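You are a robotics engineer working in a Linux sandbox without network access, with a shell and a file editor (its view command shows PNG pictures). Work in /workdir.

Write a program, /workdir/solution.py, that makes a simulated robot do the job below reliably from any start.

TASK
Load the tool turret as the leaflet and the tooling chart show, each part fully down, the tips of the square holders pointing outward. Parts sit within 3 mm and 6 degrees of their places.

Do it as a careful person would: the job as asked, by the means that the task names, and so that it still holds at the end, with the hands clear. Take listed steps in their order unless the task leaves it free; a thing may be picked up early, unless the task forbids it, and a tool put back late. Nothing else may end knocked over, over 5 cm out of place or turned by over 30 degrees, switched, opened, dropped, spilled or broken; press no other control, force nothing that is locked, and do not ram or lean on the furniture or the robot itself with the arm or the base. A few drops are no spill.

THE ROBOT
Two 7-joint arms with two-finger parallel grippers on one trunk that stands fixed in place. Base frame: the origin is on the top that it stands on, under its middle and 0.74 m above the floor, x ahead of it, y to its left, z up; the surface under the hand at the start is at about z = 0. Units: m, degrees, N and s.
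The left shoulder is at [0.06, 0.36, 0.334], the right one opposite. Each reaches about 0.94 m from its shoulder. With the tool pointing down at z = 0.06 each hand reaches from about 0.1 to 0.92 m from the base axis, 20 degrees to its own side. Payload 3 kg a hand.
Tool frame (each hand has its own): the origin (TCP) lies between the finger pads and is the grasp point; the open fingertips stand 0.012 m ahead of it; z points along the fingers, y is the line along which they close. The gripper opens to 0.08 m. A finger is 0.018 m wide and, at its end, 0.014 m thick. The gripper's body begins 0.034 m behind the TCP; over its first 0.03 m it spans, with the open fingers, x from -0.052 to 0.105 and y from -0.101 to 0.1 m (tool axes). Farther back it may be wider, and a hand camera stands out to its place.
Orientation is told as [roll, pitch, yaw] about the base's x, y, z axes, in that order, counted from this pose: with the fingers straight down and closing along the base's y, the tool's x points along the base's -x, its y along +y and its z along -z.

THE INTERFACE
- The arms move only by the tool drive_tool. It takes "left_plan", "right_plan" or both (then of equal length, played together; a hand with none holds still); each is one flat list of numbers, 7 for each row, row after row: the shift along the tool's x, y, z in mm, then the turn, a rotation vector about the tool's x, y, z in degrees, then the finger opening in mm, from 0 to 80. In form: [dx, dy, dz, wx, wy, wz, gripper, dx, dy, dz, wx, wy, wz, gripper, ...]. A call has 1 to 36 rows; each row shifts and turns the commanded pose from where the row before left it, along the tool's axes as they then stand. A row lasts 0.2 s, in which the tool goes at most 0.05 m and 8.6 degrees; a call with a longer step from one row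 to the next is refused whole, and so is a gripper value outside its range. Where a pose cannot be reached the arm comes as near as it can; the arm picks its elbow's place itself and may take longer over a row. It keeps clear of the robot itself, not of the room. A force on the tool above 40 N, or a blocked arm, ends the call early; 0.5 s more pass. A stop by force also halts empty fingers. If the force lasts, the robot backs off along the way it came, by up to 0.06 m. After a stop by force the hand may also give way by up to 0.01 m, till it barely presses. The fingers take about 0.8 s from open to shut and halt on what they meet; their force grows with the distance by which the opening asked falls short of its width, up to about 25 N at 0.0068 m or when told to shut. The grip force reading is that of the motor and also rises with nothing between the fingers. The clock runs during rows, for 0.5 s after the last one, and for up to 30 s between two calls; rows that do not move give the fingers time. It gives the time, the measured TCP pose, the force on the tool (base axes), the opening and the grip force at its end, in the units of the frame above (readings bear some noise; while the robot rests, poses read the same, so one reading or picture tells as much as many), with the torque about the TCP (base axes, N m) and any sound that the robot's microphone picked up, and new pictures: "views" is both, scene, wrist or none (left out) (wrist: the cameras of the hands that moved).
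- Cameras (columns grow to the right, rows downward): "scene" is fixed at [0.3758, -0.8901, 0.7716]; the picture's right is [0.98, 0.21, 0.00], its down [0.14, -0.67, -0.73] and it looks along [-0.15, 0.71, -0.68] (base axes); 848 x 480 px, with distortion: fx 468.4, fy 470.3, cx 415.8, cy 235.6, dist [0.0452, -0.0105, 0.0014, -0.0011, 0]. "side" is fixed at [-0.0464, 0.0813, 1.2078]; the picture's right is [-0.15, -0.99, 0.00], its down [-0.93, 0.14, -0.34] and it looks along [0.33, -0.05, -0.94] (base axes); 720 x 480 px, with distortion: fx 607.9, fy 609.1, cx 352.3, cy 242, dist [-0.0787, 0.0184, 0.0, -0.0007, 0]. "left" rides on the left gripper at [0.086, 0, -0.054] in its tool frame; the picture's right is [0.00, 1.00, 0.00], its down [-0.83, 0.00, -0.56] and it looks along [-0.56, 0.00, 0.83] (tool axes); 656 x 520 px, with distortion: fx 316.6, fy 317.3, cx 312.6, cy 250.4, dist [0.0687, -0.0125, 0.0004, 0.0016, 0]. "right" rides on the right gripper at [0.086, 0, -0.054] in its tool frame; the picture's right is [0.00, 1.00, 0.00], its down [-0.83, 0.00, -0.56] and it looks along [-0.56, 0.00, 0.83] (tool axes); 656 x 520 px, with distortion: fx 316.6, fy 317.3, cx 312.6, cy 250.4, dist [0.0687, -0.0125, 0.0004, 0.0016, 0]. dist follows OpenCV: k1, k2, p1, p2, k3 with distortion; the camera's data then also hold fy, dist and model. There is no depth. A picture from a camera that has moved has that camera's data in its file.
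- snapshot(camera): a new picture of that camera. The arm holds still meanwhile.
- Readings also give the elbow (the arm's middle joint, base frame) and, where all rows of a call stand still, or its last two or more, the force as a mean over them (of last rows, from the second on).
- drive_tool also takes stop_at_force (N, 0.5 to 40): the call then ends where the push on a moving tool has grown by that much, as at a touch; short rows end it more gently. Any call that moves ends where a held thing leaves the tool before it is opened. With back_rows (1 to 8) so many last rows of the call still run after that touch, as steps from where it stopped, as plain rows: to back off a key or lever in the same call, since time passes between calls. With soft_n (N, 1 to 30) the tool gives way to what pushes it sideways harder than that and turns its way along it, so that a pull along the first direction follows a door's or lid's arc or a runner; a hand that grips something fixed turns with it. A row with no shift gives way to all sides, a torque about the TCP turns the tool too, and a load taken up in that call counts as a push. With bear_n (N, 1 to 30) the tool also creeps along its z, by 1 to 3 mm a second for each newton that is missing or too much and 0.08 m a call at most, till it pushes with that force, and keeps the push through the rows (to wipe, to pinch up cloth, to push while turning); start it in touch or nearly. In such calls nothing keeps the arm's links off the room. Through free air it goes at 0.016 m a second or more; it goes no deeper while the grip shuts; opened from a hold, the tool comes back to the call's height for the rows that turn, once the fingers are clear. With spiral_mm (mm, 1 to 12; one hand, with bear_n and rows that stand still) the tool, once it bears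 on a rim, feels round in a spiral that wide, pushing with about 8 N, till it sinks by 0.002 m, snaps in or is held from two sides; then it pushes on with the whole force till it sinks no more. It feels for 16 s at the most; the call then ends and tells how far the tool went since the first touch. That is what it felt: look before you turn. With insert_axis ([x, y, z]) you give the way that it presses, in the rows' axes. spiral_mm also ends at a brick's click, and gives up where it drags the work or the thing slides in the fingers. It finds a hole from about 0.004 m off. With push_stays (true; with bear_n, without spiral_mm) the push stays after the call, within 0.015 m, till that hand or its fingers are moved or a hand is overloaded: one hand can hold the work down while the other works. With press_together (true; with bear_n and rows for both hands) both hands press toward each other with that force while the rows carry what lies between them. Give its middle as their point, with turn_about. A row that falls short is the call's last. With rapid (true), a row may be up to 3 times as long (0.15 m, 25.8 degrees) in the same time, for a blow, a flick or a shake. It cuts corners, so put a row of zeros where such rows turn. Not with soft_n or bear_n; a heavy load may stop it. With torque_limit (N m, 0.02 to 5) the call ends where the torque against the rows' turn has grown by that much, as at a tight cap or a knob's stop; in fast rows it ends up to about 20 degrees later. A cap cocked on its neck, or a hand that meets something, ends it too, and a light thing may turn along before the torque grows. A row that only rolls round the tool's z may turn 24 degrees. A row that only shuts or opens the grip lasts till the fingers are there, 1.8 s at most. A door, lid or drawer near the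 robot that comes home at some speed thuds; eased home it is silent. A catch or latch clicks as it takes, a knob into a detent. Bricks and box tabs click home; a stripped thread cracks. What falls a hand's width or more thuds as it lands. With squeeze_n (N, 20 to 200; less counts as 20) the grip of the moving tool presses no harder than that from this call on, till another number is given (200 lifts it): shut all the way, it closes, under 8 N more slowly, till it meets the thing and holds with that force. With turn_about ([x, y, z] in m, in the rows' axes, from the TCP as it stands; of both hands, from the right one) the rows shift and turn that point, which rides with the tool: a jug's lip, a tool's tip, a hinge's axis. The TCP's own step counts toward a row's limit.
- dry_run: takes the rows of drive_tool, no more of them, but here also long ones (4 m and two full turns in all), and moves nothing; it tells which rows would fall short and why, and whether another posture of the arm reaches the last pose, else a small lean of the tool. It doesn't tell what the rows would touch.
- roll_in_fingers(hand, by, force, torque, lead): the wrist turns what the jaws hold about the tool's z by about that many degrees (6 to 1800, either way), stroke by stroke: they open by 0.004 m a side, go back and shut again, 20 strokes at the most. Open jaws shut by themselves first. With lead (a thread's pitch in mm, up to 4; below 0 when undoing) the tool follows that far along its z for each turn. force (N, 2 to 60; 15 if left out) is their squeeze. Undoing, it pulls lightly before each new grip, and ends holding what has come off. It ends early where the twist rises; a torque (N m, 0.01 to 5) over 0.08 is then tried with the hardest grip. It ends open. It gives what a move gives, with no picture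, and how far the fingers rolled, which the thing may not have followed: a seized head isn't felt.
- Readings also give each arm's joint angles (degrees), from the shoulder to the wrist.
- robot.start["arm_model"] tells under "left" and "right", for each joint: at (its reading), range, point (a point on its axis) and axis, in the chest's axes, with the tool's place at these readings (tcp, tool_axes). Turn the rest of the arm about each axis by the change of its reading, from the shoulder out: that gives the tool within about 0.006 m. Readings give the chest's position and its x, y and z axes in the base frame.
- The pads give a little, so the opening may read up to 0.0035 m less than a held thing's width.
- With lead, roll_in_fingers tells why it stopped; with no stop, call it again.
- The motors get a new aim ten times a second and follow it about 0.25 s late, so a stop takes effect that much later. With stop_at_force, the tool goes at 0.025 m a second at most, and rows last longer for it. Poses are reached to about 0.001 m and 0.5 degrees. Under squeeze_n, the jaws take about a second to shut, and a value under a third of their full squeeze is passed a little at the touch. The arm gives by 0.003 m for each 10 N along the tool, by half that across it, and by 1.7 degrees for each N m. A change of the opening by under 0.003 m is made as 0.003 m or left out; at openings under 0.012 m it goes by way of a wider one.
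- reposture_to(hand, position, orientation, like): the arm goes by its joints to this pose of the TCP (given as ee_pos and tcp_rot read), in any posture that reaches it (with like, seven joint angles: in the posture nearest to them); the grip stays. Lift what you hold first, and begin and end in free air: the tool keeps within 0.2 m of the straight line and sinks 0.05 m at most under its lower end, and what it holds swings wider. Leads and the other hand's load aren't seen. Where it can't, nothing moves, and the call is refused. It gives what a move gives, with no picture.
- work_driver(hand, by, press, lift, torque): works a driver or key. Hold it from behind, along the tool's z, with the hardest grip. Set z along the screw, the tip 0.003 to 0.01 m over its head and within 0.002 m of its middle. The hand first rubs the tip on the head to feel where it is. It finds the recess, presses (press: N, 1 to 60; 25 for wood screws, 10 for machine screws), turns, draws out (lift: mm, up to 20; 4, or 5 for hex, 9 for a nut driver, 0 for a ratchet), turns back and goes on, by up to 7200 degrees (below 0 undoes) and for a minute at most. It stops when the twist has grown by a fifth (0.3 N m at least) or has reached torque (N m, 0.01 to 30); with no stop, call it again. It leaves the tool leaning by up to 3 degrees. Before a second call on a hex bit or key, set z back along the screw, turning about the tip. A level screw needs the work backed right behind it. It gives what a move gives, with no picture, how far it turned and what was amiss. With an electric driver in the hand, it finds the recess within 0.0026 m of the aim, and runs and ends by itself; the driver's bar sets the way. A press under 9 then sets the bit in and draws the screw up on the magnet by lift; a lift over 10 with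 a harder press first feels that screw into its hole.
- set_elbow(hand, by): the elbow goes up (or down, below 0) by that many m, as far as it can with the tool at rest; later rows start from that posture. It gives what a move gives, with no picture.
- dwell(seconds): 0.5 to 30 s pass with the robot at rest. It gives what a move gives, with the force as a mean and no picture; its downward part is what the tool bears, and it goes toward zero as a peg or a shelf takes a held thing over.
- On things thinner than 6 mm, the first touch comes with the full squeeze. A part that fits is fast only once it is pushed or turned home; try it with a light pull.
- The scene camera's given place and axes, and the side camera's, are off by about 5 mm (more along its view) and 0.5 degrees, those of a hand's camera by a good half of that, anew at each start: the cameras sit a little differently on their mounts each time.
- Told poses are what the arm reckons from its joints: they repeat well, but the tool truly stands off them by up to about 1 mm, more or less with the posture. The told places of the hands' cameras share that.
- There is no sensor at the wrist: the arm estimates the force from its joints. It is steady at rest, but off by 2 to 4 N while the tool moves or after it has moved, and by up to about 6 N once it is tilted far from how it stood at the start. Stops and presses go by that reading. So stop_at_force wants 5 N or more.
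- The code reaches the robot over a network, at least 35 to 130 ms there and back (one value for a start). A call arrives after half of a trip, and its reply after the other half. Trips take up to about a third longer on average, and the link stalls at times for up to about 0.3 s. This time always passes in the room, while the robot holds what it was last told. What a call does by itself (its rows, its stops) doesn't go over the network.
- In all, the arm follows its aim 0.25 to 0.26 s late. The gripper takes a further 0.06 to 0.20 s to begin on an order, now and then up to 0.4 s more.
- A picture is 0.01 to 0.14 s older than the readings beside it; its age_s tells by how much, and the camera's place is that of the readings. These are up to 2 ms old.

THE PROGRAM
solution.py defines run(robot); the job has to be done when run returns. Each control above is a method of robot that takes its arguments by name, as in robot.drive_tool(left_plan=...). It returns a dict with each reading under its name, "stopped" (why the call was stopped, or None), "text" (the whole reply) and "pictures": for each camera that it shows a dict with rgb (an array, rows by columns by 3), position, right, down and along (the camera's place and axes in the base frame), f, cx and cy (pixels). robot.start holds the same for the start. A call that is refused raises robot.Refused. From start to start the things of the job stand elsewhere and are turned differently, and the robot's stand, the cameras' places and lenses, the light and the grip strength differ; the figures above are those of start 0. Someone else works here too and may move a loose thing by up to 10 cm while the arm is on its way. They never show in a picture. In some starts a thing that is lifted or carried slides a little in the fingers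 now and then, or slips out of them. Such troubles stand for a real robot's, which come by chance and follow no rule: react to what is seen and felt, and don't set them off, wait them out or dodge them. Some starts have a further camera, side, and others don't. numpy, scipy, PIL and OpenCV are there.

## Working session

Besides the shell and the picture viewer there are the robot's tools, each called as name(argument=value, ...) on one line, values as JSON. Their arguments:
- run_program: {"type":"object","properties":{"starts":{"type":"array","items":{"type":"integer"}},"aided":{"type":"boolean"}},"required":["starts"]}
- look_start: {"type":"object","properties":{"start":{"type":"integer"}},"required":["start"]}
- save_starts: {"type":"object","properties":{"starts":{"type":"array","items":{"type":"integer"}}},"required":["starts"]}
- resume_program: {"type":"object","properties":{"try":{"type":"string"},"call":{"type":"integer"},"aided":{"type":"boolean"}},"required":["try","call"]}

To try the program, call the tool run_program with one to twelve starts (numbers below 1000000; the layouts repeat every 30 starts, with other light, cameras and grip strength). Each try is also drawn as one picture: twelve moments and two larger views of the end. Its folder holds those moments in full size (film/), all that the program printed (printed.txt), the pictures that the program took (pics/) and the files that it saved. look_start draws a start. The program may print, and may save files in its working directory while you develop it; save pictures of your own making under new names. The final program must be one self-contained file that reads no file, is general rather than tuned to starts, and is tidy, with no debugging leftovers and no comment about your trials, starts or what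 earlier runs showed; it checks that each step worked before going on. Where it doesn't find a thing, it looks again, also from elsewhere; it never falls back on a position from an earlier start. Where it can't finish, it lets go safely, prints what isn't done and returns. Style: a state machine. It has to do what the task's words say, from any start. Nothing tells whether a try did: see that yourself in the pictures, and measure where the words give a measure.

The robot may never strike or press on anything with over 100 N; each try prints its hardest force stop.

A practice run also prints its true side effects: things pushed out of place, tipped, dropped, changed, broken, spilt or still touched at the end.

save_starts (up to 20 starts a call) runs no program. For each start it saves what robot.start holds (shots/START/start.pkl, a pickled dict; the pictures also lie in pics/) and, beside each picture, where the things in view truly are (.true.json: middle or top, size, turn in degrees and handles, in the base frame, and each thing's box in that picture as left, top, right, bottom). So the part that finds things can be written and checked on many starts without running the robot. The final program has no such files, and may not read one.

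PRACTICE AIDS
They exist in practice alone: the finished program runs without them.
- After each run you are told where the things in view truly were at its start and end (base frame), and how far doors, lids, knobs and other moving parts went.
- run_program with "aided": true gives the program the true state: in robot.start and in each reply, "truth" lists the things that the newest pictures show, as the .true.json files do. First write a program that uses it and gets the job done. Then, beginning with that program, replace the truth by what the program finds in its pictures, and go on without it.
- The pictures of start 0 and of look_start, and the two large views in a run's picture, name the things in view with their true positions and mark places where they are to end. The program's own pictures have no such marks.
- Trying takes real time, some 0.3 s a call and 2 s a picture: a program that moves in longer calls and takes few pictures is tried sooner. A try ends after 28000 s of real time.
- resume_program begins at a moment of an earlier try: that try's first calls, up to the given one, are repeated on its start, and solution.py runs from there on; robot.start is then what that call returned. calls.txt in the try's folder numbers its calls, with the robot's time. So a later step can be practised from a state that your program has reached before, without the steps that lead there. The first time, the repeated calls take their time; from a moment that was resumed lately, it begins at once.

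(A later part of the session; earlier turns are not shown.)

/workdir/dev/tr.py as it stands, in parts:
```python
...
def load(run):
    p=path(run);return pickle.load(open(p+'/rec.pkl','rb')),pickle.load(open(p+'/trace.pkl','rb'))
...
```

View /workdir/view/a.png

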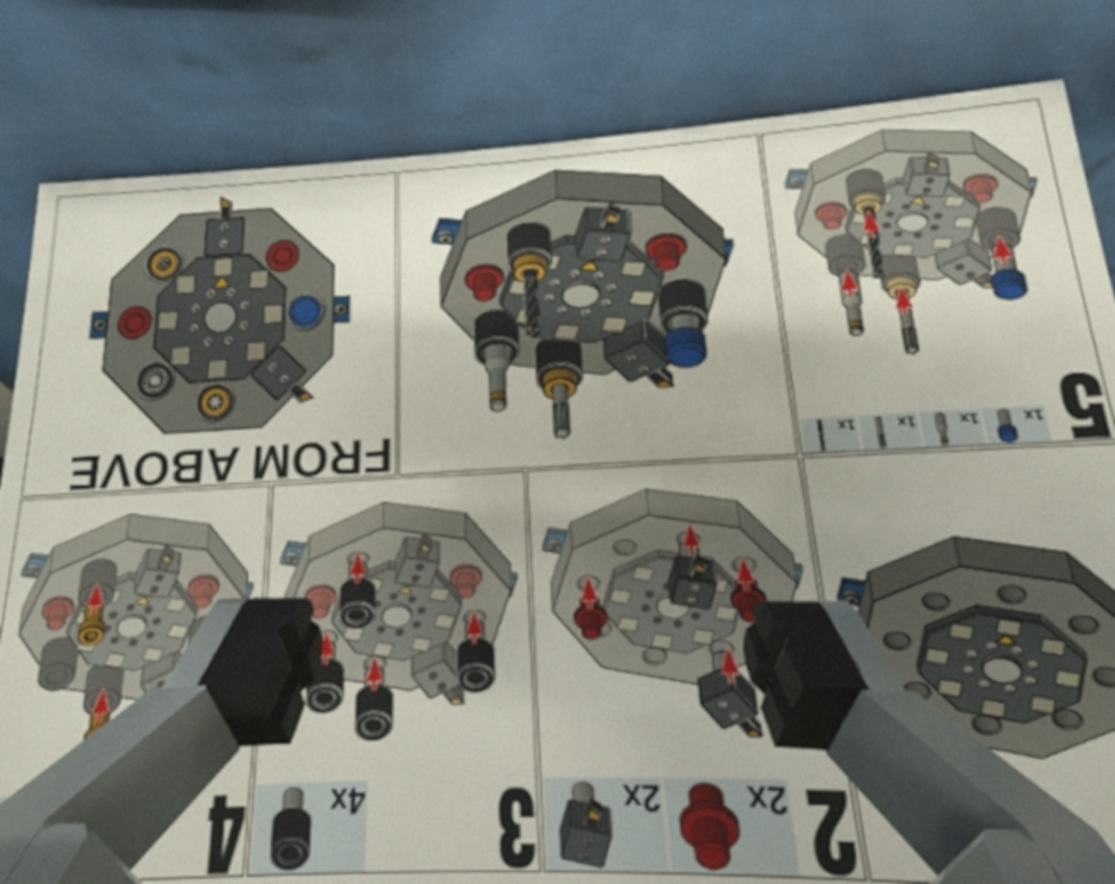

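run_program(starts=[260,261,262,263,264,265,266,267,268,269], aided=true)

```text
start 260: the program ran to its end; ended at 750 s after 473 calls; force stops 0; side effects: none; picture: runs/039_start260/film.png
truly, at the start (base frame, m): round tool holder middle [0.445, 0.023, 0.034], turned 37.0 degrees; round tool holder middle [0.424, 0.114, 0.034], turned -18.0 degrees; round tool holder middle [0.258, -0.222, 0.034], turned 148.0 degrees; round tool holder middle [0.176, -0.013, 0.034], turned 155.0 degrees; square tool holder middle [0.175, 0.091, 0.033], turned -85.0 degrees; square tool holder middle [0.456, -0.447, 0.033], turned -175.0 degrees; blanking stopper middle [0.444, 0.251, 0.022], turned 27.0 degrees; blanking stopper middle [0.213, -0.16, 0.022], turned -88.0 degrees; reducing sleeve middle [0.193, 0.34, 0.019], turned -56.0 degrees; reducing sleeve middle [0.425, -0.57, 0.019], turned 27.0 degrees; twist drill middle [0.335, 0.329, 0.062], turned -89.0 degrees; reamer middle [0.227, -0.499, 0.049], turned -83.0 degrees; boring bar middle [0.39, 0.331, 0.05], turned -89.0 degrees; stock stop middle [0.43, -0.254, 0.034], turned 12.0 degrees; leaflet middle [0.607, -0.047, 0.133], turned -95.0 degrees; tooling chart middle [0.616, -0.486, 0.133], turned -92.0 degrees
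truly, at the end (base frame, m): round tool holder middle [0.4, -0.161, 0.058], turned 120.0 degrees; round tool holder middle [0.279, -0.161, 0.058], turned -117.0 degrees; round tool holder middle [0.34, -0.014, 0.058], turned -175.0 degrees; round tool holder middle [0.426, -0.1, 0.058], turned -157.0 degrees; square tool holder middle [0.41, -0.03, 0.057], turned 45.0 degrees; square tool holder middle [0.241, -0.1, 0.057], turned -180.0 degrees; blanking stopper middle [0.34, -0.186, 0.058], turned 35.0 degrees; blanking stopper middle [0.279, -0.039, 0.058], turned 15.0 degrees; reducing sleeve middle [0.426, -0.1, 0.085], turned 137.0 degrees; reducing sleeve middle [0.279, -0.161, 0.085], turned 89.0 degrees; twist drill middle [0.279, -0.161, 0.122], turned 88.0 degrees; reamer middle [0.426, -0.1, 0.109], turned -18.0 degrees; boring bar middle [0.4, -0.161, 0.11], turned -75.0 degrees; stock stop middle [0.34, -0.015, 0.098], turned 1.0 degrees
The turret is loaded.

start 261: the program ran to its end; ended at 682 s after 421 calls; force stops 0; side effects: none; picture: runs/039_start261/film.png
truly, at the start (base frame, m): round tool holder middle [0.093, 0.585, 0.034], turned -49.0 degrees; round tool holder middle [0.442, 0.484, 0.034], turned 114.0 degrees; round tool holder middle [0.12, -0.142, 0.034], turned -156.0 degrees; round tool holder middle [0.416, -0.062, 0.034], turned 168.0 degrees; square tool holder middle [0.324, 0.345, 0.033], turned 171.0 degrees; square tool holder middle [0.152, -0.011, 0.033], turned 26.0 degrees; blanking stopper middle [0.233, 0.289, 0.022], turned -1.0 degrees; blanking stopper middle [0.212, 0.072, 0.022], turned -7.0 degrees; reducing sleeve middle [0.226, 0.625, 0.019], turned -44.0 degrees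; reducing sleeve middle [0.319, -0.268, 0.019], turned -121.0 degrees; twist drill middle [0.411, 0.614, 0.062], turned -111.0 degrees; reamer middle [0.327, -0.19, 0.049], turned -91.0 degrees; boring bar middle [0.462, 0.594, 0.05], turned -111.0 degrees; stock stop middle [0.434, 0.069, 0.034], turned -162.0 degrees; leaflet middle [0.626, 0.233, 0.133], turned -86.0 degrees; holder stand middle [0.295, 0.475, 0.019], turned -90.0 degrees
truly, at the end (base frame, m): round tool holder middle [0.34, 0.286, 0.058], turned -112.0 degrees; round tool holder middle [0.401, 0.139, 0.058], turned 44.0 degrees; round tool holder middle [0.426, 0.2, 0.058], turned -138.0 degrees; round tool holder middle [0.279, 0.139, 0.058], turned -166.0 degrees; square tool holder middle [0.242, 0.2, 0.057], turned -180.0 degrees; square tool holder middle [0.409, 0.269, 0.057], turned 45.0 degrees; blanking stopper middle [0.279, 0.261, 0.058], turned 47.0 degrees; blanking stopper middle [0.34, 0.114, 0.058], turned 19.0 degrees; reducing sleeve middle [0.426, 0.2, 0.085], turned -85.0 degrees; reducing sleeve middle [0.279, 0.139, 0.085], turned -126.0 degrees; twist drill middle [0.279, 0.139, 0.122], turned -156.0 degrees; reamer middle [0.426, 0.2, 0.109], turned -11.0 degrees; boring bar middle [0.4, 0.139, 0.11], turned -55.0 degrees; stock stop middle [0.34, 0.286, 0.098], turned -85.0 degrees
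The turret is loaded.

start 262: the program ran to its end; ended at 979 s after 555 calls; force stops 0; side effects: none; picture: runs/039_start262/film.png
truly, at the start (base frame, m): round tool holder middle [0.254, 0.038, 0.034], turned 67.0 degrees; round tool holder middle [0.438, 0.006, 0.034], turned -41.0 degrees; round tool holder middle [0.237, -0.21, 0.034], turned 120.0 degrees; round tool holder middle [0.126, -0.089, 0.034], turned -163.0 degrees; square tool holder middle [0.422, 0.111, 0.033], turned -48.0 degrees; square tool holder middle [0.449, -0.569, 0.033], turned 139.0 degrees; blanking stopper middle [0.174, 0.219, 0.022], turned -40.0 degrees; blanking stopper middle [0.364, -0.265, 0.016], turned 162.0 degrees; reducing sleeve middle [0.464, 0.377, 0.019], turned 171.0 degrees; reducing sleeve middle [0.316, -0.527, 0.02], turned 99.0 degrees; twist drill middle [0.339, 0.327, 0.062], turned -91.0 degrees; reamer middle [0.312, -0.488, 0.049], turned -91.0 degrees; boring bar middle [0.394, 0.327, 0.05], turned -91.0 degrees; stock stop middle [0.079, -0.471, 0.034], turned -79.0 degrees; leaflet middle [0.626, -0.081, 0.133], turned -83.0 degrees; tooling chart middle [0.64, -0.53, 0.133], turned -97.0 degrees
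truly, at the end (base frame, m): round tool holder middle [0.279, -0.16, 0.058], turned 19.0 degrees; round tool holder middle [0.426, -0.1, 0.058], turned -169.0 degrees; round tool holder middle [0.401, -0.161, 0.058], turned -147.0 degrees; round tool holder middle [0.34, -0.014, 0.058], turned -97.0 degrees; square tool holder middle [0.242, -0.1, 0.057], turned 180.0 degrees; square tool holder middle [0.409, -0.031, 0.057], turned 45.0 degrees; blanking stopper middle [0.34, -0.186, 0.058], turned 127.0 degrees; blanking stopper middle [0.279, -0.039, 0.058], turned 140.0 degrees; reducing sleeve middle [0.28, -0.16, 0.085], turned 130.0 degrees; reducing sleeve middle [0.425, -0.1, 0.085], turned -175.0 degrees; twist drill middle [0.28, -0.16, 0.122], turned 6.0 degrees; reamer middle [0.426, -0.1, 0.109], turned -47.0 degrees; boring bar middle [0.401, -0.161, 0.11], turned -75.0 degrees; stock stop middle [0.34, -0.015, 0.098], turned 42.0 degrees
lower: the round holder stops 30 mm short
lower: the round holder stops 31 mm short
approach: a round holder is not where it was
The turret is loaded.

start 263: the program ran to its end; ended at 986 s after 554 calls; force stops 0; side effects: none; picture: runs/039_start263/film.png
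truly, at the start (base frame, m): round tool holder middle [0.366, 0.172, 0.034], turned -17.0 degrees; round tool holder middle [0.276, 0.528, 0.034], turned 49.0 degrees; round tool holder middle [0.159, -0.107, 0.034], turned -14.0 degrees; round tool holder middle [0.003, -0.185, 0.034], turned -180.0 degrees; square tool holder middle [0.087, 0.083, 0.033], turned -145.0 degrees; square tool holder middle [0.391, -0.282, 0.033], turned -76.0 degrees; blanking stopper middle [0.293, 0.193, 0.023], turned -161.0 degrees; blanking stopper middle [0.154, -0.468, 0.022], turned -160.0 degrees; reducing sleeve middle [0.19, 0.497, 0.019], turned 2.0 degrees; reducing sleeve middle [0.22, -0.135, 0.019], turned 160.0 degrees; twist drill middle [0.326, 0.42, 0.062], turned -89.0 degrees; reamer middle [0.269, -0.389, 0.049], turned -93.0 degrees; boring bar middle [0.381, 0.421, 0.05], turned -89.0 degrees; stock stop middle [0.323, -0.488, 0.034], turned -164.0 degrees; leaflet middle [0.53, 0.047, 0.133], turned -86.0 degrees; tool stand middle [0.326, 0.42, 0.016], turned -89.0 degrees
truly, at the end (base frame, m): round tool holder middle [0.229, -0.061, 0.058], turned -16.0 degrees; round tool holder middle [0.351, -0.061, 0.058], turned -44.0 degrees; round tool holder middle [0.376, 0.0, 0.058], turned 98.0 degrees; round tool holder middle [0.29, 0.086, 0.058], turned 127.0 degrees; square tool holder middle [0.36, 0.069, 0.057], turned 45.0 degrees; square tool holder middle [0.191, 0.0, 0.057], turned 180.0 degrees; blanking stopper middle [0.29, -0.086, 0.058], turned 42.0 degrees; blanking stopper middle [0.229, 0.061, 0.058], turned 25.0 degrees; reducing sleeve middle [0.376, 0.0, 0.085], turned -67.0 degrees; reducing sleeve middle [0.229, -0.061, 0.085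], turned -137.0 degrees; twist drill middle [0.23, -0.061, 0.122], turned -75.0 degrees; reamer middle [0.376, 0.0, 0.109], turned -91.0 degrees; boring bar middle [0.35, -0.061, 0.11], turned -94.0 degrees; stock stop middle [0.29, 0.085, 0.098], turned -156.0 degrees
grip: a square holder is not where it was
The turret is loaded.

start 264: the program ran to its end; ended at 839 s after 471 calls; force stops 0; side effects: none; picture: runs/039_start264/film.png
truly, at the start (base frame, m): round tool holder middle [0.195, 0.048, 0.034], turned 110.0 degrees; round tool holder middle [0.402, 0.059, 0.034], turned 6.0 degrees; round tool holder middle [0.195, -0.159, 0.034], turned 69.0 degrees; round tool holder middle [0.464, -0.234, 0.034], turned 86.0 degrees; square tool holder middle [0.116, -0.058, 0.033], turned -113.0 degrees; square tool holder middle [0.196, -0.236, 0.033], turned -22.0 degrees; blanking stopper middle [0.167, 0.244, 0.022], turned -60.0 degrees; blanking stopper middle [0.371, -0.566, 0.022], turned 123.0 degrees; reducing sleeve middle [0.458, 0.377, 0.019], turned -24.0 degrees; reducing sleeve middle [0.216, -0.561, 0.019], turned -13.0 degrees; twist drill middle [0.318, 0.291, 0.062], turned -90.0 degrees; reamer middle [0.336, -0.491, 0.049], turned -85.0 degrees; boring bar middle [0.373, 0.29, 0.05], turned -90.0 degrees; stock stop middle [0.178, -0.425, 0.034], turned 150.0 degrees; leaflet middle [0.607, -0.086, 0.133], turned -92.0 degrees; holder stand middle [0.295, -0.375, 0.019], turned -90.0 degrees
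truly, at the end (base frame, m): round tool holder middle [0.34, -0.014, 0.058], turned 10.0 degrees; round tool holder middle [0.28, -0.161, 0.058], turned -29.0 degrees; round tool holder middle [0.426, -0.1, 0.058], turned 41.0 degrees; round tool holder middle [0.4, -0.161, 0.058], turned 54.0 degrees; square tool holder middle [0.41, -0.031, 0.057], turned 45.0 degrees; square tool holder middle [0.242, -0.1, 0.057], turned -180.0 degrees; blanking stopper middle [0.34, -0.186, 0.058], turned 86.0 degrees; blanking stopper middle [0.279, -0.039, 0.058], turned 180.0 degrees; reducing sleeve middle [0.28, -0.16, 0.085], turned -123.0 degrees; reducing sleeve middle [0.425, -0.1, 0.085], turned -11.0 degrees; twist drill middle [0.28, -0.16, 0.122], turned -129.0 degrees; reamer middle [0.425, -0.1, 0.109], turned -27.0 degrees; boring bar middle [0.401, -0.161, 0.11], turned -81.0 degrees; stock stop middle [0.34, -0.014, 0.098], turned -102.0 degrees
lower: the twist drill stops 23 mm short
align: the right hand was stopped on its way
The turret is loaded.

start 265: the program ran to its end; ended at 738 s after 438 calls; force stops 4, the hardest at 47 N; side effects: none; picture: runs/039_start265/film.png
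truly, at the start (base frame, m): round tool holder middle [0.149, 0.072, 0.034], turned 133.0 degrees; round tool holder middle [0.186, 0.173, 0.034], turned 55.0 degrees; round tool holder middle [0.152, -0.005, 0.034], turned -70.0 degrees; round tool holder middle [0.219, -0.08, 0.034], turned 90.0 degrees; square tool holder middle [0.422, 0.334, 0.033], turned -66.0 degrees; square tool holder middle [0.419, -0.447, 0.033], turned -160.0 degrees; blanking stopper middle [0.369, 0.254, 0.022], turned 42.0 degrees; blanking stopper middle [0.153, -0.096, 0.016], turned -141.0 degrees; reducing sleeve middle [0.45, 0.474, 0.019], turned 120.0 degrees; reducing sleeve middle [0.376, -0.199, 0.019], turned 4.0 degrees; twist drill middle [0.27, 0.5, 0.062], turned -63.0 degrees; reamer middle [0.261, -0.364, 0.049], turned -90.0 degrees; boring bar middle [0.319, 0.525, 0.05], turned -63.0 degrees; stock stop middle [0.422, -0.083, 0.034], turned 16.0 degrees; leaflet middle [0.601, 0.075, 0.133], turned -91.0 degrees; tool stand middle [0.27, 0.5, 0.016], turned -63.0 degrees
truly, at the end (base frame, m): round tool holder middle [0.229, -0.011, 0.058], turned 23.0 degrees; round tool holder middle [0.35, -0.011, 0.058], turned 59.0 degrees; round tool holder middle [0.376, 0.05, 0.058], turned -90.0 degrees; round tool holder middle [0.29, 0.136, 0.058], turned 140.0 degrees; square tool holder middle [0.36, 0.119, 0.057], turned 45.0 degrees; square tool holder middle [0.191, 0.05, 0.057], turned -180.0 degrees; blanking stopper middle [0.29, -0.036, 0.058], turned -97.0 degrees; blanking stopper middle [0.229, 0.111, 0.058], turned -26.0 degrees; reducing sleeve middle [0.376, 0.05, 0.085], turned 37.0 degrees; reducing sleeve middle [0.229, -0.011, 0.085],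 turned 19.0 degrees; twist drill middle [0.229, -0.011, 0.122], turned -116.0 degrees; reamer middle [0.376, 0.05, 0.109], turned -104.0 degrees; boring bar middle [0.35, -0.011, 0.11], turned -136.0 degrees; stock stop middle [0.29, 0.135, 0.098], turned 15.0 degrees
survey: the right arm was stopped (stopped (right hand): the force on the tool passed its limit at 47 N (the readings are from after the stop); the commanded pose is now the measured one)
survey: the right arm was stopped (stopped (right hand): the force on the tool passed its limit at 40 N (the readings are from after the stop); the commanded pose is now the measured one)
survey: the right arm was stopped (stopped (right hand): the force on the tool passed its limit at 40 N (the readings are from after the stop); the commanded pose is now the measured one)
survey: the right arm was stopped (stopped (right hand): the force on the tool passed its limit at 40 N (the readings are from after the stop); the commanded pose is now the measured one)
The turret is loaded.

start 266: the program ran to its end; ended at 1017 s after 576 calls; force stops 1, the hardest at 40 N; side effects: none; picture: runs/039_start266/film.png
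truly, at the start (base frame, m): round tool holder middle [0.179, 0.259, 0.034], turned -172.0 degrees; round tool holder middle [0.092, 0.074, 0.034], turned -60.0 degrees; round tool holder middle [0.214, -0.305, 0.034], turned 176.0 degrees; round tool holder middle [0.382, -0.384, 0.034], turned 147.0 degrees; square tool holder middle [0.08, -0.124, 0.033], turned 75.0 degrees; square tool holder middle [0.463, -0.401, 0.033], turned 0.0 degrees; blanking stopper middle [0.171, -0.087, 0.022], turned 160.0 degrees; blanking stopper middle [0.469, -0.53, 0.022], turned -49.0 degrees; reducing sleeve middle [0.127, 0.185, 0.019], turned -155.0 degrees; reducing sleeve middle [0.194, -0.251, 0.019], turned -103.0 degrees; twist drill middle [0.39, 0.232, 0.062], turned -112.0 degrees; reamer middle [0.344, -0.602, 0.049], turned -95.0 degrees; boring bar middle [0.441, 0.211, 0.05], turned -112.0 degrees; stock stop middle [0.157, -0.572, 0.034], turned -11.0 degrees; tooling chart middle [0.647, -0.588, 0.133], turned -84.0 degrees; leaflet middle [0.575, -0.095, 0.133], turned -89.0 degrees
truly, at the end (base frame, m): round tool holder middle [0.426, -0.2, 0.058], turned -131.0 degrees; round tool holder middle [0.401, -0.261, 0.058], turned -109.0 degrees; round tool holder middle [0.34, -0.114, 0.058], turned -117.0 degrees; round tool holder middle [0.279, -0.261, 0.058], turned 135.0 degrees; square tool holder middle [0.242, -0.2, 0.057], turned 180.0 degrees; square tool holder middle [0.409, -0.131, 0.057], turned 45.0 degrees; blanking stopper middle [0.34, -0.286, 0.058], turned -80.0 degrees; blanking stopper middle [0.279, -0.139, 0.058], turned -65.0 degrees; reducing sleeve middle [0.279, -0.261, 0.085], turned -107.0 degrees; reducing sleeve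 middle [0.425, -0.2, 0.085], turned 98.0 degrees; twist drill middle [0.279, -0.261, 0.122], turned -76.0 degrees; reamer middle [0.425, -0.2, 0.109], turned -29.0 degrees; boring bar middle [0.401, -0.261, 0.11], turned 30.0 degrees; stock stop middle [0.34, -0.114, 0.098], turned 65.0 degrees; tool stand middle [0.344, -0.602, 0.016], turned -95.0 degrees
grip: the right hand was stopped on its way
approach: a sleeve is not where it was
lower: the round holder stops 14 mm short
The turret is loaded.

start 267: the program ran to its end; ended at 746 s after 448 calls; force stops 0; side effects: none; picture: runs/039_start267/film.png
truly, at the start (base frame, m): round tool holder middle [0.144, 0.203, 0.034], turned 150.0 degrees; round tool holder middle [0.458, 0.288, 0.034], turned -12.0 degrees; round tool holder middle [0.155, -0.217, 0.034], turned 54.0 degrees; round tool holder middle [0.215, -0.068, 0.034], turned 179.0 degrees; square tool holder middle [0.438, 0.196, 0.033], turned -43.0 degrees; square tool holder middle [0.365, -0.065, 0.02], turned -2.0 degrees; blanking stopper middle [0.212, 0.277, 0.022], turned 43.0 degrees; blanking stopper middle [0.167, -0.296, 0.022], turned -170.0 degrees; reducing sleeve middle [0.405, 0.4, 0.019], turned 175.0 degrees; reducing sleeve middle [0.171, -0.005, 0.019], turned -56.0 degrees; twist drill middle [0.296, 0.541, 0.062], turned -51.0 degrees; reamer middle [0.376, -0.343, 0.049], turned -113.0 degrees; boring bar middle [0.339, 0.576, 0.05], turned -51.0 degrees; stock stop middle [0.489, 0.026, 0.034], turned 124.0 degrees; leaflet middle [0.642, 0.102, 0.133], turned -93.0 degrees; tool stand middle [0.296, 0.541, 0.016], turned -51.0 degrees
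truly, at the end (base frame, m): round tool holder middle [0.4, 0.039, 0.058], turned -173.0 degrees; round tool holder middle [0.279, 0.039, 0.058], turned -72.0 degrees; round tool holder middle [0.426, 0.1, 0.058], turned 4.0 degrees; round tool holder middle [0.34, 0.186, 0.058], turned -114.0 degrees; square tool holder middle [0.242, 0.1, 0.057], turned -180.0 degrees; square tool holder middle [0.409, 0.169, 0.057], turned 45.0 degrees; blanking stopper middle [0.34, 0.014, 0.058], turned -35.0 degrees; blanking stopper middle [0.28, 0.161, 0.058], turned 145.0 degrees; reducing sleeve middle [0.426, 0.1, 0.085], turned 169.0 degrees; reducing sleeve middle [0.279, 0.039, 0.085], turned -72.0 degrees; twist drill middle [0.279, 0.039, 0.122], turned -68.0 degrees; reamer middle [0.426, 0.101, 0.109], turned 10.0 degrees; boring bar middle [0.4, 0.039, 0.11], turned -53.0 degrees; stock stop middle [0.34, 0.186, 0.098], turned 95.0 degrees; tool stand middle [0.296, 0.541, 0.016], turned -51.0 degrees
lift: the square holder slipped out
The turret is loaded.

start 268: the program ran to its end; ended at 660 s after 405 calls; force stops 0; side effects: none; picture: runs/039_start268/film.png
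truly, at the start (base frame, m): round tool holder middle [0.177, 0.211, 0.034], turned -105.0 degrees; round tool holder middle [0.46, 0.301, 0.034], turned -15.0 degrees; round tool holder middle [0.213, 0.125, 0.034], turned 81.0 degrees; round tool holder middle [0.289, 0.03, 0.034], turned -70.0 degrees; square tool holder middle [0.292, 0.377, 0.033], turned -23.0 degrees; square tool holder middle [0.458, -0.132, 0.033], turned 119.0 degrees; blanking stopper middle [0.155, 0.581, 0.016], turned 72.0 degrees; blanking stopper middle [0.445, 0.029, 0.022], turned -62.0 degrees; reducing sleeve middle [0.096, 0.652, 0.019], turned -144.0 degrees; reducing sleeve middle [0.188, -0.213, 0.019], turned 136.0 degrees; twist drill middle [0.434, 0.624, 0.062], turned -109.0 degrees; reamer middle [0.315, -0.2, 0.049], turned -90.0 degrees; boring bar middle [0.486, 0.606, 0.05], turned -109.0 degrees; stock stop middle [0.462, -0.296, 0.034], turned 139.0 degrees; tool stand middle [0.434, 0.624, 0.016], turned -109.0 degrees; tooling chart middle [0.629, -0.202, 0.133], turned -99.0 degrees
truly, at the end (base frame, m): round tool holder middle [0.401, 0.14, 0.058], turned -127.0 degrees; round tool holder middle [0.279, 0.14, 0.058], turned -89.0 degrees; round tool holder middle [0.426, 0.2, 0.058], turned 61.0 degrees; round tool holder middle [0.34, 0.286, 0.058], turned -68.0 degrees; square tool holder middle [0.409, 0.269, 0.057], turned 45.0 degrees; square tool holder middle [0.242, 0.2, 0.057], turned 180.0 degrees; blanking stopper middle [0.279, 0.261, 0.058], turned 80.0 degrees; blanking stopper middle [0.34, 0.114, 0.058], turned -120.0 degrees; reducing sleeve middle [0.426, 0.2, 0.085], turned 166.0 degrees; reducing sleeve middle [0.279, 0.14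, 0.085], turned 87.0 degrees; twist drill middle [0.279, 0.14, 0.122], turned -152.0 degrees; reamer middle [0.426, 0.2, 0.109], turned 41.0 degrees; boring bar middle [0.4, 0.14, 0.11], turned -135.0 degrees; stock stop middle [0.34, 0.286, 0.098], turned 114.0 degrees
grip: a sleeve is not where it was
The turret is loaded.

start 269: the program ran to its end; ended at 884 s after 521 calls; force stops 0; side effects: none; picture: runs/039_start269/film.png
truly, at the start (base frame, m): round tool holder middle [0.242, 0.044, 0.034], turned -55.0 degrees; round tool holder middle [0.426, 0.193, 0.034], turned 0.0 degrees; round tool holder middle [0.423, -0.424, 0.034], turned 131.0 degrees; round tool holder middle [0.064, -0.217, 0.034], turned -158.0 degrees; square tool holder middle [0.088, 0.151, 0.033], turned 159.0 degrees; square tool holder middle [0.154, -0.124, 0.033], turned -122.0 degrees; blanking stopper middle [0.187, 0.278, 0.022], turned -50.0 degrees; blanking stopper middle [0.446, -0.342, 0.022], turned 81.0 degrees; reducing sleeve middle [0.489, 0.218, 0.019], turned -68.0 degrees; reducing sleeve middle [0.242, -0.233, 0.019], turned 102.0 degrees; twist drill middle [0.321, 0.307, 0.062], turned -93.0 degrees; reamer middle [0.331, -0.497, 0.049], turned -88.0 degrees; boring bar middle [0.376, 0.305, 0.05], turned -93.0 degrees; stock stop middle [0.365, -0.585, 0.034], turned 76.0 degrees; leaflet middle [0.625, 0.012, 0.133], turned -92.0 degrees; tooling chart middle [0.61, -0.488, 0.133], turned -99.0 degrees
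truly, at the end (base frame, m): round tool holder middle [0.401, -0.161, 0.058], turned -142.0 degrees; round tool holder middle [0.279, -0.16, 0.058], turned -12.0 degrees; round tool holder middle [0.34, -0.014, 0.058], turned 27.0 degrees; round tool holder middle [0.426, -0.1, 0.058], turned 113.0 degrees; square tool holder middle [0.409, -0.031, 0.057], turned 45.0 degrees; square tool holder middle [0.242, -0.1, 0.057], turned 180.0 degrees; blanking stopper middle [0.279, -0.039, 0.058], turned -50.0 degrees; blanking stopper middle [0.34, -0.186, 0.058], turned 68.0 degrees; reducing sleeve middle [0.279, -0.16, 0.085], turned -139.0 degrees; reducing sleeve middle [0.425, -0.1, 0.085], turned 151.0 degrees; twist drill middle [0.279, -0.16, 0.122], turned 2.0 degrees; reamer middle [0.425, -0.1, 0.109], turned -39.0 degrees; boring bar middle [0.401, -0.161, 0.11], turned -124.0 degrees; stock stop middle [0.34, -0.015, 0.098], turned 148.0 degrees
carry: the right arm was stopped (stopped (right hand): the held thing left the tool; the commanded pose is now the measured one)
lift: the round holder slipped out
lift: the round holder slipped out
The turret is loaded.
```

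```bash
cd /workdir/dev; export OMP_NUM_THREADS=1; python - <<'E'
import tr,numpy as np
for run in ('039_start265','039_start266'):
    L,T=tr.load(run)
    print(run,'start',L[0][2]['right_ee_pos'],L[0][2]['right_joint angles'],L[0][2]['left_ee_pos'])
    for i,l in enumerate(L):
        r=l[2]
        if isinstance(r,dict) and r.get('stopped') and 'passed its limit' in r['stopped']:
            for k in range(max(i-2,1),i+2):
                r=L[k][2];kw=L[k][1]
                h=kw.get('hand') or ('left' if 'left_plan' in kw else 'right')
                if isinstance(r,str): print(k,'REF',r[:100]);continue
                if L[k][0]=='snapshot': print(k,'snap');continue
                print(k,L[k][0],h,{a:np.round(b,3).tolist() for a,b in kw.items() if a in('position','orientation','stop_at_force','bear_n')},'->',r[h+'_ee_pos'],r[h+'_tcp_rot'],'F',r[h+'_force'],r[h+'_joint angles'],(r['stopped'] or '')[20:90])
            print()
E
python tr.py 039_start266 -q | head -70
```

```text
039_start265 start [0.6602, -0.0324, 0.3275] [24.1, 24.7, 5.6, 85.1, -2.5, 70.3, 30.1] [0.4267, 0.4493, 0.3751]
1 drive_tool right {} -> [0.66, -0.0325, 0.3398] [0.0, 0.0, 0.0] F [0.8, 0.3, -1.4] [24.1, 24.4, 5.7, 83.8, -2.5, 71.9, 30.0] 
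2 reposture_to right {'position': [0.58, -0.529, 0.416], 'orientation': [-1.331, -0.14, -25.745]} -> [0.6662, -0.0877, 0.3514] [-0.8, -0.7, -0.8] F [-2.8, -1.0, 0.6] [20.9, 20.0, 4.2, 88.7, -2.6, 71.1, 26.5] : the force on the tool passed its limit at 47 N (the readings are fro
3 reposture_to right {'position': [0.561, -0.546, 0.417], 'orientation': [-1.407, -0.258, -26.327]} -> [0.666, -0.1156, 0.3561] [-1.3, -0.7, -1.5] F [-0.4, -1.0, 1.2] [19.4, 17.8, 3.4, 91.2, -2.6, 71.0, 25.0] : the force on the tool passed its limit at 40 N (the readings are fro

1 drive_tool right {} -> [0.66, -0.0325, 0.3398] [0.0, 0.0, 0.0] F [0.8, 0.3, -1.4] [24.1, 24.4, 5.7, 83.8, -2.5, 71.9, 30.0] 
2 reposture_to right {'position': [0.58, -0.529, 0.416], 'orientation': [-1.331, -0.14, -25.745]} -> [0.6662, -0.0877, 0.3514] [-0.8, -0.7, -0.8] F [-2.8, -1.0, 0.6] [20.9, 20.0, 4.2, 88.7, -2.6, 71.1, 26.5] : the force on the tool passed its limit at 47 N (the readings are fro
3 reposture_to right {'position': [0.561, -0.546, 0.417], 'orientation': [-1.407, -0.258, -26.327]} -> [0.666, -0.1156, 0.3561] [-1.3, -0.7, -1.5] F [-0.4, -1.0, 1.2] [19.4, 17.8, 3.4, 91.2, -2.6, 71.0, 25.0] : the force on the tool passed its limit at 40 N (the readings are fro
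4 reposture_to right {'position': [0.551, -0.553, 0.417], 'orientation': [-1.417, -0.141, -26.728]} -> [0.6665, -0.1411, 0.3617] [-1.5, -1.3, -2.1] F [0.2, -0.1, 0.5] [18.1, 15.6, 2.6, 93.6, -2.8, 70.2, 23.6] : the force on the tool passed its limit at 40 N (the readings are fro

2 reposture_to right {'position': [0.58, -0.529, 0.416], 'orientation': [-1.331, -0.14, -25.745]} -> [0.6662, -0.0877, 0.3514] [-0.8, -0.7, -0.8] F [-2.8, -1.0, 0.6] [20.9, 20.0, 4.2, 88.7, -2.6, 71.1, 26.5] : the force on the tool passed its limit at 47 N (the readings are fro
3 reposture_to right {'position': [0.561, -0.546, 0.417], 'orientation': [-1.407, -0.258, -26.327]} -> [0.666, -0.1156, 0.3561] [-1.3, -0.7, -1.5] F [-0.4, -1.0, 1.2] [19.4, 17.8, 3.4, 91.2, -2.6, 71.0, 25.0] : the force on the tool passed its limit at 40 N (the readings are fro
4 reposture_to right {'position': [0.551, -0.553, 0.417], 'orientation': [-1.417, -0.141, -26.728]} -> [0.6665, -0.1411, 0.3617] [-1.5, -1.3, -2.1] F [0.2, -0.1, 0.5] [18.1, 15.6, 2.6, 93.6, -2.8, 70.2, 23.6] : the force on the tool passed its limit at 40 N (the readings are fro
5 reposture_to right {'position': [0.543, -0.561, 0.417], 'orientation': [-1.468, -0.429, -27.039]} -> [0.6659, -0.1883, 0.3681] [-1.9, -1.3, -3.5] F [-0.3, -0.2, -0.2] [15.5, 12.8, 1.1, 96.7, -2.6, 70.0, 20.9] : the force on the tool passed its limit at 40 N (the readings are fro

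3 reposture_to right {'position': [0.561, -0.546, 0.417], 'orientation': [-1.407, -0.258, -26.327]} -> [0.666, -0.1156, 0.3561] [-1.3, -0.7, -1.5] F [-0.4, -1.0, 1.2] [19.4, 17.8, 3.4, 91.2, -2.6, 71.0, 25.0] : the force on the tool passed its limit at 40 N (the readings are fro
4 reposture_to right {'position': [0.551, -0.553, 0.417], 'orientation': [-1.417, -0.141, -26.728]} -> [0.6665, -0.1411, 0.3617] [-1.5, -1.3, -2.1] F [0.2, -0.1, 0.5] [18.1, 15.6, 2.6, 93.6, -2.8, 70.2, 23.6] : the force on the tool passed its limit at 40 N (the readings are fro
5 reposture_to right {'position': [0.543, -0.561, 0.417], 'orientation': [-1.468, -0.429, -27.039]} -> [0.6659, -0.1883, 0.3681] [-1.9, -1.3, -3.5] F [-0.3, -0.2, -0.2] [15.5, 12.8, 1.1, 96.7, -2.6, 70.0, 20.9] : the force on the tool passed its limit at 40 N (the readings are fro
6 reposture_to right {'position': [0.528, -0.574, 0.417], 'orientation': [-1.304, -0.335, -27.764]} -> [0.5267, -0.5754, 0.4175] [-1.3, -0.4, -27.5] F [1.7, 0.0, 0.8] [-20.6, -8.7, -3.5, 116.0, -2.0, 72.4, 4.0] 

039_start266 start [0.5546, -0.3948, 0.3737] [-4.1, -10.6, 0.1, 124.3, 0.0, 66.2, -4.1] [0.6537, 0.12, 0.3572]
60 snap
61 drive_tool right {} -> [0.2231, -0.3064, 0.1373] [0.1, -45.3, 171.1] F [-2.6, -1.7, 3.1] [0.4, -12.3, 7.2, 167.6, 13.3, 69.4, -174.2] 
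62 drive_tool right {'stop_at_force': 7} -> [0.2235, -0.307, 0.0877] [-0.1, -44.0, 171.0] F [-2.5, -1.9, 2.1] [0.6, -1.3, 7.3, 167.9, 14.2, 56.9, -175.6] ight hand): the force on the tool passed its limit at 40 N (the readin
63 drive_tool right {'stop_at_force': 7} -> [0.2242, -0.3071, 0.0877] [-0.1, -44.0, 171.0] F [-2.0, -1.3, 3.4] [0.6, -1.2, 7.2, 167.8, 14.1, 57.0, -175.6] ght hand): the force on the tool changed by as much as was asked; the 

52 == PLAN round holder [ 213. -306.   34.] tilt 0 right lean 45 cost 15.4 job None q [  -2  -13    7  169   16   69 -173]
62 STOP stopped in row 12 (right hand): the force on the tool passed its limit at 40 N (the readin
63 !! TROUBLE the right hand was stopped on its way
64 --REVIEW cpu 89 real 481
105 == PLAN round holder [ 214. -306.   34.] tilt 0 right lean 45 cost 15.4 job None q [  -1  -15    1  171   19   68 -170]
124 == PLAN sleeve [ 194. -252.   19.] tilt 0 left lean 15 cost 3.0 job None q [ 49  36  27 106  -2  47  71]
134 confirm sleeve [-0.98  0.    0.  ] moved [0. 0. 0.] err[ -8.3 -57.8   0. ] tilt 0.0/0
134 confirm sleeve [-0.98  0.    0.  ] moved [0. 0. 0.] err[ -8.3 -57.8   0. ] tilt 0.0/0
134 !! TROUBLE a sleeve is not where it was
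136 --REVIEW cpu 119 real 638
180 confirm sleeve [-0.99  0.    0.01] moved [ 7.2 -1.   0. ] err[ -1.1 -58.8   0. ] tilt 0.0/0
180 == PLAN sleeve [ 201. -194.   19.] tilt 0 left lean 0 cost 2.0 job None q [ 50  25  25 122 -18  36 -93]
202 == PLAN square holder [  80. -124.   33.] tilt 0 left lean 0 cost 2.5 job 1 q [   9   54   79  133  -68   59 -153]
228 lower short 29.2 [0. 0. 0.] 
234 == PLAN square holder [ 463. -401.   33.] tilt 0 right lean 15 cost 1.4 job 6 q [ -3   4  -2 147  -2  44  -4]
257 == PLAN red stopper [170. -87.  22.] tilt 0 left lean 0 cost 2.2 job 3 q [  67    9    8  145   -3   26 -132]
282 == PLAN red stopper [ 469. -530.   22.] tilt 0 right lean 15 cost 3.9 job 8 q [-31  12   8 138  -5  46  -4]
296 flange 0.14 err[-0.4 -0.1  0.9] tilt 0.4/0
308 == PLAN round holder [ 381. -384.   34.] tilt 0 left lean 15 cost 2.6 job 2 q [ 50  59  24  64 -14  49 -34]
333 == PLAN round holder [92. 74. 34.] tilt 0 right lean 30 cost 2.7 job 4 q [  47   12   31  138   24   51 -141]
360 lower short 2.1 [0. 0. 0.] 
363 == PLAN round holder [178. 259.  34.] tilt 0 right lean 15 cost 2.9 job 5 q [ 49  29  29 116  -2  29 -56]
384 lower short 31.1 [0. 0. 0.] 
387 lower short 13.5 [0. 0. 0.] 
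387 !! TROUBLE the round holder stops 14 mm short
399 == PLAN round holder [ 179. -704.   34.] tilt 0 right lean 15 cost 2.2 job 7 q [-67  -1  -3 153  -5  43  -9]
422 == PLAN sleeve [127. 186.  19.] tilt 0 right lean 30 cost 4.6 job 2 q [ 50  23  27 127  34  36  63]
444 == PLAN sleeve [420. -19.  19.] tilt 0 right lean 15 cost 2.2 job 5 q [ 34  18   8 127   1  49  13]
463 == PLAN stock stop [ 157. -573.   34.] tilt 0 right lean 30 cost 3.3 job 7 q [ -57  -12   -7  165   -5   57 -181]
484 == PLAN boring bar [442. 212.  50.] tilt 0 left lean 15 cost 1.7 job 4 q [  9   3  11 144   4  48  11]
510 == PLAN reamer [ 343. -603.   49.] tilt 0 right lean 15 cost 1.6 job 5 q [ -41   -2   -1  151    3   47 -175]
534 == PLAN twist drill [391. 232.  62.] tilt 0 left lean 15 cost 1.9 job 2 q [   6  -10   13  154   12   50 -162]
558 --INSPECT cpu 214 real 1580
575 --LET_GO cpu 221 real 1596
calls 577 cpu 221 real 1603
```

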